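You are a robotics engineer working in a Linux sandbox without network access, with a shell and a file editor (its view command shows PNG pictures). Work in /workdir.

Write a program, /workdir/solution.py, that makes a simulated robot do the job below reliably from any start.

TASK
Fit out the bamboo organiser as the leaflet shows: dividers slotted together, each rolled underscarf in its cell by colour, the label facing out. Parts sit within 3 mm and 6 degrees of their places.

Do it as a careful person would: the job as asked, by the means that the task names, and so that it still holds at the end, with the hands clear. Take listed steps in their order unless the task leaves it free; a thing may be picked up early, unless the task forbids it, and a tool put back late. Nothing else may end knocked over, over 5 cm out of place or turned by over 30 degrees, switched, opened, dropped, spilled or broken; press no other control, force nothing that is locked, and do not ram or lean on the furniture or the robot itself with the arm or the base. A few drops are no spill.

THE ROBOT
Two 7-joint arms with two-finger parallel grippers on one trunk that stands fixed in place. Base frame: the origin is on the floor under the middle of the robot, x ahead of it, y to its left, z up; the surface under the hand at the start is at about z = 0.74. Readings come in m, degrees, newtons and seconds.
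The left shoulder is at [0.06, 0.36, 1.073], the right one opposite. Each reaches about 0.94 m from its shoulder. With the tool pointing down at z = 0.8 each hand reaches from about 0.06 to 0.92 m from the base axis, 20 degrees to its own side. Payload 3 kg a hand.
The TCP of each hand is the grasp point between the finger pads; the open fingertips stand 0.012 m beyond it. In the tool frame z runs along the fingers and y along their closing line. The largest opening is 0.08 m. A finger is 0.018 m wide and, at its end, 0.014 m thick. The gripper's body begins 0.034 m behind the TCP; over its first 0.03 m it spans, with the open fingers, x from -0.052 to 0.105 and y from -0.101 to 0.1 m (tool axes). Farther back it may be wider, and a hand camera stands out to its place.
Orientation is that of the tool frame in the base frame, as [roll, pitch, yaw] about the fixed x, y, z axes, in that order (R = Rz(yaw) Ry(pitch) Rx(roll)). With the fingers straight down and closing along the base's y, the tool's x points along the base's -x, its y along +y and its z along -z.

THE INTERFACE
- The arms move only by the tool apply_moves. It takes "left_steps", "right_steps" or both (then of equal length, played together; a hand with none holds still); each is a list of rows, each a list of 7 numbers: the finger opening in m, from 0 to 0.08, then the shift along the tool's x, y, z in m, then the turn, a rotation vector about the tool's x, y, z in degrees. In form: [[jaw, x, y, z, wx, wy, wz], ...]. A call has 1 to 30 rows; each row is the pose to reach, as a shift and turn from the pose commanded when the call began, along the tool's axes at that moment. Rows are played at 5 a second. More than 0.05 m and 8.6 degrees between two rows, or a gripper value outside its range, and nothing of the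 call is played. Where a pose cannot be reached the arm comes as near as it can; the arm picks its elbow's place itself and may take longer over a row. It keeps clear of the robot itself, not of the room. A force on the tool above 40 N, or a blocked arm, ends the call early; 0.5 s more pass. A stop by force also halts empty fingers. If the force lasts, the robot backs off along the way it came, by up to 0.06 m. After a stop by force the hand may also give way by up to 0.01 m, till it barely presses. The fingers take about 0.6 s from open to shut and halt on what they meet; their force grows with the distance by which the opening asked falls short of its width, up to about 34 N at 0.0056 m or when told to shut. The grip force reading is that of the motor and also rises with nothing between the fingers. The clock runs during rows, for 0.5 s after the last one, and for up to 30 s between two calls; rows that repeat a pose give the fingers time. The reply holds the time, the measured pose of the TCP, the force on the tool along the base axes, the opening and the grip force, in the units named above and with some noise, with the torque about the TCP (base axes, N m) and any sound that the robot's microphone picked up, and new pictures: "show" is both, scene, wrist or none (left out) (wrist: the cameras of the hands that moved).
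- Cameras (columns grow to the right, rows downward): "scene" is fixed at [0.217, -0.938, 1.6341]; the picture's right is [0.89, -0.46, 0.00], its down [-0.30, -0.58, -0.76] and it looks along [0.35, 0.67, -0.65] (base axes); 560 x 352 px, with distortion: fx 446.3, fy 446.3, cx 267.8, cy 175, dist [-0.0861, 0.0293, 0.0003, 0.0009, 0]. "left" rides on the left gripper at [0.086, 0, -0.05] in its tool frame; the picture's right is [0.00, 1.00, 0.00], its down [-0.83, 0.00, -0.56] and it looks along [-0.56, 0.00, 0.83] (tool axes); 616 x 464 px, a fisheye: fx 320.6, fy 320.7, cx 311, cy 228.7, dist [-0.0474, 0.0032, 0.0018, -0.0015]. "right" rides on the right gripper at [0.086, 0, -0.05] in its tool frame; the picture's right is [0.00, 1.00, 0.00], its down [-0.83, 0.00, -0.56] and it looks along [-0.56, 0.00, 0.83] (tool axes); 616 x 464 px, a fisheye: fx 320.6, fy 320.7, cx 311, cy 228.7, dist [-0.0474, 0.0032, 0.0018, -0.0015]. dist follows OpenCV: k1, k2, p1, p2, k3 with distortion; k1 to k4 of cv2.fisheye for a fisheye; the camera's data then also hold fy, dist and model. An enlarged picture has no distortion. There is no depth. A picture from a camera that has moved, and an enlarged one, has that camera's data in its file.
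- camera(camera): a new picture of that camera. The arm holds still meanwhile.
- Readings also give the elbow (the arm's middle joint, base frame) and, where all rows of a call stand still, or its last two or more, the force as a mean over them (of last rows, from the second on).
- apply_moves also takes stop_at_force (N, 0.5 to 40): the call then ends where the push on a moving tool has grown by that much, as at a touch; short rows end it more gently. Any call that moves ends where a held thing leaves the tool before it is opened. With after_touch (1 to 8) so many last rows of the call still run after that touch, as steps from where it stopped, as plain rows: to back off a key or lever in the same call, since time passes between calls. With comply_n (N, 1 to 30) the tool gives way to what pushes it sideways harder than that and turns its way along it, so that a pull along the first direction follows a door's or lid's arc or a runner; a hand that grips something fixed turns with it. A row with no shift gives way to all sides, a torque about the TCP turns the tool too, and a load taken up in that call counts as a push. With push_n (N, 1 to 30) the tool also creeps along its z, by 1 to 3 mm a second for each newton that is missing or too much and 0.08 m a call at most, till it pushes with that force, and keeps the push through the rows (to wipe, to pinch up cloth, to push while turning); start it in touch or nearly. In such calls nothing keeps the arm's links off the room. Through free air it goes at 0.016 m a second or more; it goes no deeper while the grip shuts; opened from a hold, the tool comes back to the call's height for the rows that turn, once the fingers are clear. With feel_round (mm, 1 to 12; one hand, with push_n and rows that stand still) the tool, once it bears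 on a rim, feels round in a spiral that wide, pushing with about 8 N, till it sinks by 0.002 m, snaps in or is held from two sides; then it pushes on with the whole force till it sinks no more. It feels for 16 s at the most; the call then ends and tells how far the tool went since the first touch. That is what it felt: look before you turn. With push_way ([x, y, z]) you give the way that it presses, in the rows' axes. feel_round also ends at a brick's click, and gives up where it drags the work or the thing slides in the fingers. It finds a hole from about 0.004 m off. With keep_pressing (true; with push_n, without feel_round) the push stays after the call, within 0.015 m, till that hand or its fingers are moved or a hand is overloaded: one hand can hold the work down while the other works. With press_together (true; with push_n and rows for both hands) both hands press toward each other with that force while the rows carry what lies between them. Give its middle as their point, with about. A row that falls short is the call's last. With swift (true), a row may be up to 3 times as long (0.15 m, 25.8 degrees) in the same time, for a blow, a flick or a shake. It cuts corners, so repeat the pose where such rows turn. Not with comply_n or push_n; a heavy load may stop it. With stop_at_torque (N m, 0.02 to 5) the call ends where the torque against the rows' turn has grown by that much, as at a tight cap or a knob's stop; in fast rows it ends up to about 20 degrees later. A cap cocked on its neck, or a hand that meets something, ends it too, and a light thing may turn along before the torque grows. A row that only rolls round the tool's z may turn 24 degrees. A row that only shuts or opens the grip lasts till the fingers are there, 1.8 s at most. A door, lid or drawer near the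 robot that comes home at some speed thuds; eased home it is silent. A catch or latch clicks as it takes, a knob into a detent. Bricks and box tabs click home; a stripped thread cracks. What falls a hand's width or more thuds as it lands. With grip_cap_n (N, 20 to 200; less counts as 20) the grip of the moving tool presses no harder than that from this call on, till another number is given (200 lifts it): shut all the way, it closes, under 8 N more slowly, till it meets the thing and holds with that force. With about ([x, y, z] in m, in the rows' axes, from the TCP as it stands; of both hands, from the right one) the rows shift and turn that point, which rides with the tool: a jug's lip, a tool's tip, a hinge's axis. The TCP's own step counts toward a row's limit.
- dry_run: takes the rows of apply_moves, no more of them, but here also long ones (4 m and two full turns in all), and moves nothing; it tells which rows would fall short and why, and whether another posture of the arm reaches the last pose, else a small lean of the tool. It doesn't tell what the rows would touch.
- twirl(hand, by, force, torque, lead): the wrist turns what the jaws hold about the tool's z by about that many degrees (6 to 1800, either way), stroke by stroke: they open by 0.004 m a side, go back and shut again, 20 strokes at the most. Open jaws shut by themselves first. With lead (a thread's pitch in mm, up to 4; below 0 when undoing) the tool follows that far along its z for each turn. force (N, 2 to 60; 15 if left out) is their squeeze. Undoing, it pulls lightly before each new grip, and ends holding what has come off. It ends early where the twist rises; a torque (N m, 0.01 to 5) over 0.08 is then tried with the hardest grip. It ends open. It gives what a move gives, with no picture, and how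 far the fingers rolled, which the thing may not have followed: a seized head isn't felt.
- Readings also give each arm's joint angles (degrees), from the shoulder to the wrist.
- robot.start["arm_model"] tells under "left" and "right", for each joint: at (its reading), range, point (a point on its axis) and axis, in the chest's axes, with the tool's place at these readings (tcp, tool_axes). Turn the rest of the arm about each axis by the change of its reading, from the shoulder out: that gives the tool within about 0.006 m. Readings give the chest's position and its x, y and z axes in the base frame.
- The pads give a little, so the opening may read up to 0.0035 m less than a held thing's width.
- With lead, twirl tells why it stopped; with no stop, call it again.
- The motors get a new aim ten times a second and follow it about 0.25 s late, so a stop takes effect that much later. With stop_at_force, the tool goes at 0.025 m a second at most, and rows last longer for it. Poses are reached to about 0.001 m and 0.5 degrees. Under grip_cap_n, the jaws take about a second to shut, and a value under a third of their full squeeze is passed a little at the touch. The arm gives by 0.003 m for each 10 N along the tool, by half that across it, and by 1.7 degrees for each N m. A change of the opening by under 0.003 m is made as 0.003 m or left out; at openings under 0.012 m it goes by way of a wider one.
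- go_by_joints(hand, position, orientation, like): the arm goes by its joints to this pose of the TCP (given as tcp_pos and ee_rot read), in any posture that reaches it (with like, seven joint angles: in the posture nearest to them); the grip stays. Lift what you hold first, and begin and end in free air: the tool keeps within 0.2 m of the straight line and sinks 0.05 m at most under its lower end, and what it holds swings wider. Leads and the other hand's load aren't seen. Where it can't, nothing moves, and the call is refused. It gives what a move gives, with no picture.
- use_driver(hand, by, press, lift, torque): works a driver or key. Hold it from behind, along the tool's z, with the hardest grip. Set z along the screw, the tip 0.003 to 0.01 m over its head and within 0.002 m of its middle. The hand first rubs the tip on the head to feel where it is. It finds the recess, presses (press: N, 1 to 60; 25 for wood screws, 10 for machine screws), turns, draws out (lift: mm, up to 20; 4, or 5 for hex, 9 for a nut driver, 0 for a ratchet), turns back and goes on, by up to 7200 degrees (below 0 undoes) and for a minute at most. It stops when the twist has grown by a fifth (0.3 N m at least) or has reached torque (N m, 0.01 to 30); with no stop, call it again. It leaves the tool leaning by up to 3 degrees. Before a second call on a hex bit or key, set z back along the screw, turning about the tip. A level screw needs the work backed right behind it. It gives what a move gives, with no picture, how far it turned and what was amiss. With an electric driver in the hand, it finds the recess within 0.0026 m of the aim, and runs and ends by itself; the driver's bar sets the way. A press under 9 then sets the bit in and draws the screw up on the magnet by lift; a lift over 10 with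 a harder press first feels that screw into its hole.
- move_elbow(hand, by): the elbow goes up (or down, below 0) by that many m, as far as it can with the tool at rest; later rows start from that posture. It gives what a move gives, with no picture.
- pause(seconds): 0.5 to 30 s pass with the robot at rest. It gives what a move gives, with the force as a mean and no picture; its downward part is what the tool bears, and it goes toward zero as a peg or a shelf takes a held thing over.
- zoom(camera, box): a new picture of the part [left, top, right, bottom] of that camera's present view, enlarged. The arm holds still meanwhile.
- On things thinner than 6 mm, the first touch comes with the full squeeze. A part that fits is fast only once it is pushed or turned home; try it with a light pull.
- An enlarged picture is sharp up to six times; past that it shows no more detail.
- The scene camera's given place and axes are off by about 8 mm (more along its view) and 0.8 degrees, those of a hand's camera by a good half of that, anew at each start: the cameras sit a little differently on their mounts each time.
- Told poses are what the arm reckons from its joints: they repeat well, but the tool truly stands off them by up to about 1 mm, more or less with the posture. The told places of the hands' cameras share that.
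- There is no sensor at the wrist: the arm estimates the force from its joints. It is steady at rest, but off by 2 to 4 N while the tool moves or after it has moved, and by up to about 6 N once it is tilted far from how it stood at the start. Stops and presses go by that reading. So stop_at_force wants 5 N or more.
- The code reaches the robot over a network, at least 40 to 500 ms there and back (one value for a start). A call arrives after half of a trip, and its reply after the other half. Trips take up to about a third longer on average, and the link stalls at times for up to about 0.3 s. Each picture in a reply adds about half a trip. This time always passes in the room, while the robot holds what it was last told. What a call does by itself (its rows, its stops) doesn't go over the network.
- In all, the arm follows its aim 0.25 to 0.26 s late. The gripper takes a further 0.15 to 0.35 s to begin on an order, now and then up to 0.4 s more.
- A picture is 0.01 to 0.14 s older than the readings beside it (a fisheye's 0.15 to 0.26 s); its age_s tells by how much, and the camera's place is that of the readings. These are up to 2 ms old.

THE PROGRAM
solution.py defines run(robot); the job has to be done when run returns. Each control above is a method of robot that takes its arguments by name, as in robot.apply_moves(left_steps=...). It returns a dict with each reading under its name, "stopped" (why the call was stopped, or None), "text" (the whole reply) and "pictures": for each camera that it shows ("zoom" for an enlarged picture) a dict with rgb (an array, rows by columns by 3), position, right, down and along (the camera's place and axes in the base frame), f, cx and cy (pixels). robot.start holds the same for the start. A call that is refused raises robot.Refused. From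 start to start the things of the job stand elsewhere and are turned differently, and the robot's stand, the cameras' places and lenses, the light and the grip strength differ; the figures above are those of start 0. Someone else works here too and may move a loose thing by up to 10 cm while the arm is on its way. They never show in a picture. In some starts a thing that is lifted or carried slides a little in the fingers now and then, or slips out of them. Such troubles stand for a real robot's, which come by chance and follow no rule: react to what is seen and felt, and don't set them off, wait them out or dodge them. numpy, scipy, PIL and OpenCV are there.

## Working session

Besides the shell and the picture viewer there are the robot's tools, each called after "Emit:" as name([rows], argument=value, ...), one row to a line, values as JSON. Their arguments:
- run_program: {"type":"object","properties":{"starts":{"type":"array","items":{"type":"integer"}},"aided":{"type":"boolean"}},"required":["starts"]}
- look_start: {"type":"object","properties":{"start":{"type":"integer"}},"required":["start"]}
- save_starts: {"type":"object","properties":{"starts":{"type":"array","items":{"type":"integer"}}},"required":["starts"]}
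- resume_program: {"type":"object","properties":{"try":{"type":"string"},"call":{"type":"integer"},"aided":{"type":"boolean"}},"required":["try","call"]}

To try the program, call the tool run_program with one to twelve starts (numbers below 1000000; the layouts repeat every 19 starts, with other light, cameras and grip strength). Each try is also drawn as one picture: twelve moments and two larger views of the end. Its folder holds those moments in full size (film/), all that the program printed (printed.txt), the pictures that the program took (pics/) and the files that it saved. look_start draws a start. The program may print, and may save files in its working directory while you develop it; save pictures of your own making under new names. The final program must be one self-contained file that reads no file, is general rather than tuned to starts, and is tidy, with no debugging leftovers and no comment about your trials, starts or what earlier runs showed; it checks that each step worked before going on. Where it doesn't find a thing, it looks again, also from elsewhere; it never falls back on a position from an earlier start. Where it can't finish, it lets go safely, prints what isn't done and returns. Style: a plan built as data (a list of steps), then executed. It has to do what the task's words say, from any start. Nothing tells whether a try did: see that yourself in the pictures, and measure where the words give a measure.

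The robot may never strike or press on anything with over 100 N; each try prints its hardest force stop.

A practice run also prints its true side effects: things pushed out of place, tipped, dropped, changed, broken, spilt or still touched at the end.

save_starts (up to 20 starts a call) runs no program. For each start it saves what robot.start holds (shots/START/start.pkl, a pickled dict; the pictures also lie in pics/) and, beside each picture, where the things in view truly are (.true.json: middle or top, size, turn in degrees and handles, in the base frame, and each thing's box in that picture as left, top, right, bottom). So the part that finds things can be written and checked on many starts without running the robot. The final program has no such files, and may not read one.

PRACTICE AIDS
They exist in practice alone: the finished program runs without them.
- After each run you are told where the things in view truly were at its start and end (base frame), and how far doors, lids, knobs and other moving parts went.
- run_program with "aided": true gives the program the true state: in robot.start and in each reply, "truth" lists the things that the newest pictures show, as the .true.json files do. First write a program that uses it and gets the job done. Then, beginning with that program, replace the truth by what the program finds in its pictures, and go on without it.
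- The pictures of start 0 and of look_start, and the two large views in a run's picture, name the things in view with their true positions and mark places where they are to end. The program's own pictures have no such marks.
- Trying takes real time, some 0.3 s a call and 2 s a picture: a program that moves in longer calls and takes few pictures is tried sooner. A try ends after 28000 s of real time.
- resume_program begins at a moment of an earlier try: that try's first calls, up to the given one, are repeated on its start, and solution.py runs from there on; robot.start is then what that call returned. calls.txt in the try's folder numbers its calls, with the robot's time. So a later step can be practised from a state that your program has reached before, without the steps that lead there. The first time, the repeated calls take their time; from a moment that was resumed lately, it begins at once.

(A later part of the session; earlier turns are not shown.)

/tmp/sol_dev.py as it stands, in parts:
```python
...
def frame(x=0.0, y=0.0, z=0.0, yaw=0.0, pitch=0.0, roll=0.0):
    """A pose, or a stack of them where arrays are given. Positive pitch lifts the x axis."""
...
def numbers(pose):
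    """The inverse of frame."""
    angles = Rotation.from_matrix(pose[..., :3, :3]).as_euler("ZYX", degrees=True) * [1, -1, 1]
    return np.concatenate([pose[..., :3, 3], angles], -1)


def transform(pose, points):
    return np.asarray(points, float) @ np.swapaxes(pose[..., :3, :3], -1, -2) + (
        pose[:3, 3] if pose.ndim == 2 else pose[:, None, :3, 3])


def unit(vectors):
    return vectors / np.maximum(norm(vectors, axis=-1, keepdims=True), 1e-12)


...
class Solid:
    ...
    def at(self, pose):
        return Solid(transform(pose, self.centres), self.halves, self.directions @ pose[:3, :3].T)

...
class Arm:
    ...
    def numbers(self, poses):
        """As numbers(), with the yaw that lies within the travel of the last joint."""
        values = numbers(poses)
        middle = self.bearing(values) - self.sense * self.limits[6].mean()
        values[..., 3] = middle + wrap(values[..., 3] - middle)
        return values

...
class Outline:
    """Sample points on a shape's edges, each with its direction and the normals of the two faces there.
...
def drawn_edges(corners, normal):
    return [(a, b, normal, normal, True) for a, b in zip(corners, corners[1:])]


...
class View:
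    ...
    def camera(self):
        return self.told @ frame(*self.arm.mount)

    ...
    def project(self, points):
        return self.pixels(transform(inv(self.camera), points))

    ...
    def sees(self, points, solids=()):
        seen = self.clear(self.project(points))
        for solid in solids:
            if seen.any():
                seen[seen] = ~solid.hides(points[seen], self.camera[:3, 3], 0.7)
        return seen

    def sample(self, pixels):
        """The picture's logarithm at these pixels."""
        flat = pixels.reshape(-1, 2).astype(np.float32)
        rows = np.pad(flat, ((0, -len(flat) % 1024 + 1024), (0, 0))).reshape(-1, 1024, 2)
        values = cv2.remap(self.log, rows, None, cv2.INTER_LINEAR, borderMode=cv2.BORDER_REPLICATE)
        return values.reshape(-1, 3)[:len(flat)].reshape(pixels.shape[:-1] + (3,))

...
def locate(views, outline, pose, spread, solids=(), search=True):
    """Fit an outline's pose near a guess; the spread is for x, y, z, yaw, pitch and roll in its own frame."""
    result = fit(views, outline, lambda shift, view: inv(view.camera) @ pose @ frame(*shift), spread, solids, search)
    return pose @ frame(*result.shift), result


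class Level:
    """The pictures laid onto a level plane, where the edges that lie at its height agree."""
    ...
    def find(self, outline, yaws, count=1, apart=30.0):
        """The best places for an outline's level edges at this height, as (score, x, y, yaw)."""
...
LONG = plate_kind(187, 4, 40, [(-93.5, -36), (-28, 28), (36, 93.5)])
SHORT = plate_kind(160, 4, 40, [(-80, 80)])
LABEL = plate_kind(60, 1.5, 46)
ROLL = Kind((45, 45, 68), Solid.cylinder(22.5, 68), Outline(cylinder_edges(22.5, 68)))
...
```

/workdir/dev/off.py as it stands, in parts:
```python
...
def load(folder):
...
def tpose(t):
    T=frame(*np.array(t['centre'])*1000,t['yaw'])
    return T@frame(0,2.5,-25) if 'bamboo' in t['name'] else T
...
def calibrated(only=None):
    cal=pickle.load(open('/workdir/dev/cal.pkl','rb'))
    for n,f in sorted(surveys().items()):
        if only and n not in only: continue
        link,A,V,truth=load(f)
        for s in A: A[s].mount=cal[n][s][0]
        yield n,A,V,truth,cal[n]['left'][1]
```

```bash
cd /workdir/dev && cat > t14.py <<'E'
from off import *
import copy
def joined(items):
    o=copy.copy(items[0][0])
    o.points=np.vstack([transform(T,a.points) for a,T in items]); o.ways=np.vstack([a.ways@T[:3,:3].T for a,T in items])
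    o.normals=np.vstack([a.normals@T[:3,:3].T for a,T in items]); o.crease=np.concatenate([a.crease for a,T in items]); return o
SL=[(LONG,frame(0,76,25)),(LONG,frame(0,38,25)),(SHORT,frame(0,0,25)),(SHORT,frame(0,-38,25)),(LABEL,frame(0,-76,28))]
DIV=joined([(k.outline,T) for k,T in SL[:4]]); ALL=joined([(k.outline,T) for k,T in SL])
HOLD=Outline(sum([drawn_edges([(x,-93.8,12),(x,-93.8,36)],[0,-1,0]) for x in (-34.8,-24.8,24.8,34.8)],[]),2)
for n,A,V,truth,B in calibrated():
    t0=time.time()
    lab=tpose([t for t in truth if 'label' in t['name']][0]); K=lab@inv(SL[4][1])
    views=V['left'][:7]
    lv=Level(views,785,(350,950,100,620))
    c=lv.find(DIV,np.arange(-180,180,2.0),3,15)
    out=[]
    for sc,x,y,yaw in c[:2]:
        P,r=locate(views,ALL,frame(x,y,740,yaw),(3,3,0,1,0,0))
        out.append('%.2f/%.2f %s'%(sc,r.support,numbers(inv(K)@P)[[0,1,3]].round(1)))
    _,x,y,yaw=c[0]; P,r=locate(views,ALL,frame(x,y,740,yaw),(3,3,0,1,0,0))
    sol=[k.solid.at(P@T) for k,T in SL]
    for i,(k,T) in enumerate(SL):
        Q,r=locate(V['left'][8:9] or V['left'][-1:],k.outline,P@T,(2,1,0,.7,0,0),sol[:i]+sol[i+1:])
        out.append('%.2f%s'%(r.support,numbers(inv(P@T)@Q)[[0,1,3]].round(1)))
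    tb=tpose([t for t in truth if 'bamboo' in t['name']][0])
    if (inv(tb)@B)[0,0]<0: B=B@frame(yaw=180)
    h=[locate(V['left']+V['right'],HOLD,B@frame(yaw=s),(.3,0,0,0,0,0),search=False)[1] for s in (0,180)]
    print(n,' '.join(out),'| holder %.2f %.2f'%(h[0].support,h[1].support),h[0].count,h[1].count,round(time.time()-t0,1))
E
python t14.py | sed 's/  */ /g'
```

```text
38 0.45/0.70 [-0.9 -1.1 -0.1] 0.35/0.61 [-14.1 36.9 179.8] 0.63[ 0.8 -0.3 0. ] 0.80[-0.5 0.1 -0. ] 0.82[ 0.1 0.3 -0. ] 0.81[0.2 0.3 0. ] 0.68[ 0.1 -0.9 0.3] | holder 0.70 0.15 192 336 1.5
39 0.46/0.73 [-0.8 1.2 -0.3] 0.37/0.59 [-13.8 39.2 179.8] 0.64[-0.4 -0.1 -0. ] 0.85[ 0.1 -0.3 0. ] 0.83[ 0.4 -0.1 -0.1] 0.77[ 0.7 0. -0. ] 0.73[ 0.3 -1.2 0.2] | holder 0.59 0.22 216 180 1.4
40 0.48/0.73 [-0.9 -0.6 -0. ] 0.38/0.60 [ -14.2 37.3 -179.9] 0.70[0.8 0. 0.2] 0.83[ 0.6 0.3 -0. ] 0.87[ 0.9 0.6 -0.1] 0.78[ 0.9 0.7 -0. ] 0.62[0.9 0.1 0. ] | holder 0.80 0.44 384 96 1.4
41 0.45/0.70 [-1.3 -0.7 0.2] 0.35/0.51 [ -1.2 -38.7 0.3] 0.76[ 1.4 0. -0.1] 0.91[-0. -0.1 -0. ] 0.76[ 0.9 -0.1 -0. ] 0.87[ 0.9 0.1 -0.1] 0.77[ 1.1 -1. 0. ] | holder 0.67 0.47 267 167 1.3
42 0.49/0.76 [ 0.1 0.2 -0.5] 0.39/0.60 [ 13.5 37.9 179.5] 0.59[ 0.3 -0.4 0.2] 0.84[0.2 0.1 0.1] 0.91[0.7 0.2 0.1] 0.87[ 0.4 0.5 -0. ] 0.67[ 0.9 -0.3 0.1] | holder 0.63 0.38 504 48 1.4
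43 0.46/0.71 [ 0.1 -0.9 -0.3] 0.38/0.59 [-13.2 37.1 179.7] 0.64[-0. 0.3 0.1] 0.85[-0. 0.7 0. ] 0.76[ 1.3 1. -0.1] 0.85[ 0.6 1. -0.1] 0.61[ 1. 0.2 -0.1] | holder 0.46 0.21 309 144 1.3
44 0.44/0.76 [-0.8 -0.3 -0. ] 0.36/0.63 [-13.7 37.6 180. ] 0.64[-0.3 -0.2 -0. ] 0.78[ 0.4 -0.3 0. ] 0.74[ 1.1 0. -0.2] 0.87[ 0.8 0.1 -0.1] 0.88[ 0.2 -0.7 -0. ] | holder 0.77 0.22 144 312 1.4
45 0.47/0.70 [ 0.4 -0. -0.2] 0.36/0.50 [ 0.1 -38.1 -0.2] 0.71[ 0.1 -0. 0.4] 0.87[-0. 0.2 0.1] 0.91[0.3 0.4 0.1] 0.85[0.4 0.6 0.1] 0.77[ 0.2 0.1 -0. ] | holder 0.69 0.23 48 384 1.3
46 0.50/0.72 [ 0.5 -0.7 0.3] 0.39/0.59 [ 13.5 37.4 -179.7] 0.41[ 0.4 -0.1 -0. ] 0.84[-0.2 0.5 -0. ] 0.83[ 0.8 0.5 -0. ] 0.89[ 0.6 0.6 -0. ] 0.72[ 1.5 -0.4 -0.2] | holder 0.72 0.20 456 48 1.4
47 0.46/0.73 [-0.6 -0.8 0.2] 0.36/0.53 [ -0.6 -38.7 0.2] 0.66[0.6 0.3 0.2] 0.82[0.3 0.7 0.1] 0.82[0.7 1. 0. ] 0.85[0.7 1.2 0.1] 0.74[ 2.1 0.1 -0.4] | holder 0.71 0.38 432 48 1.4
48 0.40/0.62 [-0.2 0.4 0. ] 0.33/0.46 [ -0.2 -37.6 0.1] 0.73[ 0.7 -0.3 0.2] 0.84[-0.7 -0. -0. ] 0.77[ 0.8 0.3 -0.1] 0.85[ 0.6 0.6 -0.2] 0.71[-0.1 -0.2 -0.1] | holder 0.61 0.44 305 144 1.4
49 0.42/0.71 [-1. -0.4 0.1] 0.34/0.54 [ -15. 37.5 -179.9] 0.71[ 1.1 -0.1 0.2] 0.82[ 1.3 0.2 -0.1] 0.81[ 1. 0.6 -0.2] 0.81[ 1.3 1. -0.2] 0.70[ 0.3 0.4 -0.1] | holder 0.90 0.18 48 192 1.4
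50 0.46/0.74 [-0.2 -0.4 0.2] 0.35/0.62 [ -13.6 37.6 -179.8] 0.73[0.3 0.1 0.3] 0.80[0.1 0.2 0. ] 0.86[ 1.7 0.3 -0. ] 0.89[ 0.8 0.7 -0. ] 0.77[ 0.3 -0.3 0.1] | holder 0.77 0.26 192 264 1.3
51 0.43/0.75 [ 0. 0.9 -0.4] 0.35/0.56 [ -0.2 -37.1 -0.4] 0.75[ 1.3 -0.4 0. ] 0.87[-0.3 -0.4 0.1] 0.75[ 1. -0.3 0.1] 0.84[ 0.9 -0.2 -0.1] 0.69[ 1.9 -1.4 -0.1] | holder 0.60 0.20 47 301 1.4
54 0.44/0.51 [ 0.1 -2.6 0.2] 0.35/0.34 [ 1. 34.1 -179.9] 0.52[0.4 0.1 0.1] 0.83[-1.8 0.8 -0.1] 0.79[ 0.1 1.5 -0.2] 0.78[ 0.8 1.9 -0.1] 0.79[-0.3 1.5 -0.2] | holder 0.66 0.17 217 228 1.4
56 0.43/0.64 [-1.2 0.1 -0. ] 0.34/0.54 [ -14.3 38. -179.9] 0.65[0.8 0.3 0.3] 0.68[0.5 0.6 0.2] 0.77[0.7 1. 0.1] 0.85[1.1 0.9 0.1] 0.67[ 2.7 -0.2 -0.1] | holder 0.64 0.40 384 48 1.4
```

```bash
cd /workdir/dev && cat > t15.py <<'E'
from off import *
def grid(xs,zs): return np.stack(np.meshgrid(xs,[0],zs),-1)[0]
for n,A,V,truth,B in calibrated():
    tb=tpose([t for t in truth if 'bamboo' in t['name']][0])
    if (inv(tb)@B)[0,0]<0: B=B@frame(yaw=180)
    rolls=[ROLL.solid.at(tpose(t)) for t in truth if 'rolled' in t['name']]
    out=''
    for s in (0,180):
        T=B@frame(yaw=s)@frame(0,-93,24)
        g=transform(T,grid(np.arange(-44,44.1,1),np.arange(-8,8.1,2)))
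        res=[]
        for u in V['left']+V['right']:
            e=transform(inv(T),u.camera[:3,3]); f=-unit(e)[1]
            if f>.1 and u.sees(g.reshape(-1,3),rolls).all():
                p=u.sample(u.project(g)).mean(1)
                post=p[np.r_[11:18,71:78]].mean(0); rest=p[np.r_[0:6,26:63,83:89]].mean(0)
                d=post-rest
                res.append((f,norm(e),d[0]-d[2],norm(d)))
        res.sort(key=lambda r:-r[0]/r[1])
        out+=' | '+' '.join('%.2f:%.2f,%.2f'%(r[0],r[2],r[3]) for r in res[:3])
    ls=[]
    lab=tpose([t for t in truth if 'label' in t['name']][0])
    print(n,out)
E
python t15.py
```

```text
38  | 0.35:0.49,0.53 0.17:0.15,0.42 0.26:0.25,0.27 | 0.61:0.03,0.12 0.56:0.02,0.04 0.64:0.02,0.02
39  | 0.56:0.71,1.11 0.34:0.40,0.79 0.11:0.06,0.37 | 0.45:-0.01,0.01 0.19:0.01,0.05 0.27:-0.01,0.07
40  | 0.61:0.69,1.05 0.67:0.68,1.10 0.61:0.67,1.08 | 0.18:-0.00,0.08 0.22:-0.01,0.00
41  | 0.61:0.76,1.11 0.58:0.68,0.96 0.19:-0.05,0.07 | 0.32:0.01,0.01 0.14:0.02,0.03
42  | 0.73:0.85,1.11 0.68:0.76,1.14 0.43:0.75,1.19 | 0.17:0.01,0.01
43  | 0.65:0.66,0.93 0.63:0.80,1.15 0.19:0.16,0.51 | 0.36:-0.01,0.07 0.19:-0.01,0.04
44  | 0.35:0.42,0.33 0.18:0.18,0.20 | 0.65:0.04,0.18 0.60:0.01,0.11 0.18:-0.01,0.09
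45  | 0.17:0.01,0.09 | 0.35:-0.01,0.01 0.40:0.01,0.03 0.36:-0.00,0.02
46  | 0.63:0.84,0.88 0.44:0.72,0.96 0.34:0.50,0.70 | 0.14:0.01,0.01
47  | 0.53:0.77,0.81 0.17:0.16,0.90 0.27:0.38,1.04 | 0.17:-0.04,0.11
48  | 0.67:0.75,1.07 0.52:0.72,1.16 0.14:0.13,0.52 | 0.14:-0.03,0.20
49  | 0.17:-0.12,0.34 | 0.46:0.00,0.02 0.51:0.00,0.02 0.17:0.02,0.06
50  | 0.41:0.64,0.64 0.20:0.03,0.18 0.32:0.41,0.48 | 0.62:-0.04,0.20 0.49:-0.02,0.12 0.18:0.01,0.02
51  | 0.13:-0.17,0.37 | 0.57:-0.00,0.01 0.34:0.01,0.02 0.32:-0.00,0.01
54  | 0.54:0.59,0.73 0.14:0.03,0.15 0.15:0.04,0.19 | 0.57:-0.01,0.02 0.48:0.00,0.03 0.39:-0.01,0.04
56  | 0.47:0.77,0.93 0.43:0.65,0.82 0.18:0.17,0.92 | 0.18:-0.00,0.02
```

```bash
cd /workdir && df -h . | tail -1 && python - <<'E'
import pickle,numpy as np
L=pickle.load(open('runs/005_start0/log.pkl','rb'))
for e in L[1:]:
    r=e[2]
    if 'left_width' in r and r['left_width']<0.006: print(round(r['left_width']*1000,2),r['left_gripper_force'],end='; ')
print(); print(L[-2][2].keys())
for e in L:
    if e[2].get('stopped'): print(e[2]['stopped']); 
L=pickle.load(open('runs/007_start20/log.pkl','rb'))
print(set(str(e[2].get('stopped'))[:150] for e in L))
E
for s in 22 25 28 30 31; do python - <<E
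import pickle
L=pickle.load(open('runs/007_start$s/log.pkl','rb'))
print([ (e[2]['stopped'][:160],e[2]['left_width'],e[2]['right_width']) for e in L if e[2].get('stopped') and 'force' not in e[2]['stopped']])
E
done
```

```text
/dev/vda        252G  2.2G   79G   3% /
3.5 34.1; 3.5 33.9; 3.5 33.6; 3.5 34.1; 3.5 33.8; 3.5 33.9; 3.5 34.1; 3.5 33.7; 3.5 33.5; 3.5 33.5; 3.5 34.5; 3.5 34.4; 3.5 34.1; 3.5 33.9; 3.5 33.9; 3.5 34.0; 3.5 34.3; 3.5 33.7; 3.5 33.3; 3.5 33.4; 3.5 33.9; 3.5 34.0; 3.5 33.9; 3.5 34.5; 1.2 34.1; 1.2 33.9; 1.2 33.5; 1.2 34.2; 1.2 34.1; 1.2 33.6; 1.2 34.1; 
dict_keys(['stopped', 'text', 'clock', 'left_tcp_pos', 'left_ee_rot', 'left_force', 'left_mean force', 'left_ft_torque', 'left_width', 'left_gripper_force', 'left_joint angles', 'left_elbow', 'right_tcp_pos', 'right_ee_rot', 'right_force', 'right_mean force', 'right_ft_torque', 'right_width', 'right_gripper_force', 'right_joint angles', 'right_elbow', "left joints allow a turn about the tool's z of", 'chest position', 'chest axes', 'truth', 'pictures'])
stopped in row 15 (left hand): the force on the tool changed by as much as was asked; the commanded pose now lies on the row's line, as far along as the tool got
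stopped in row 15 (left hand): the force on the tool changed by as much as was asked; the commanded pose now lies on the row's line, as far along as the tool got
stopped in row 15 (left hand): the force on the tool changed by as much as was asked; the commanded pose now lies on the row's line, as far along as the tool got
stopped in row 15 (left hand): the force on the tool changed by as much as was asked; the commanded pose now lies on the row's line, as far along as the tool got
{'None', "stopped in row 11 (left hand): the force on the tool changed by as much as was asked; the commanded pose now lies on the row's line, as far along as t", 'stopped in row 3 (left hand): the held thing left the tool; the commanded pose is now the measured one'}
[]
[('stopped in row 11 (left hand): the arm was blocked; the commanded pose is now the measured one', 0.0156, 0.0801), ('stopped in row 3 (right hand): the held thing left the tool; the commanded pose is now the measured one', 0.0156, 0.0)]
[]
[]
[]
```

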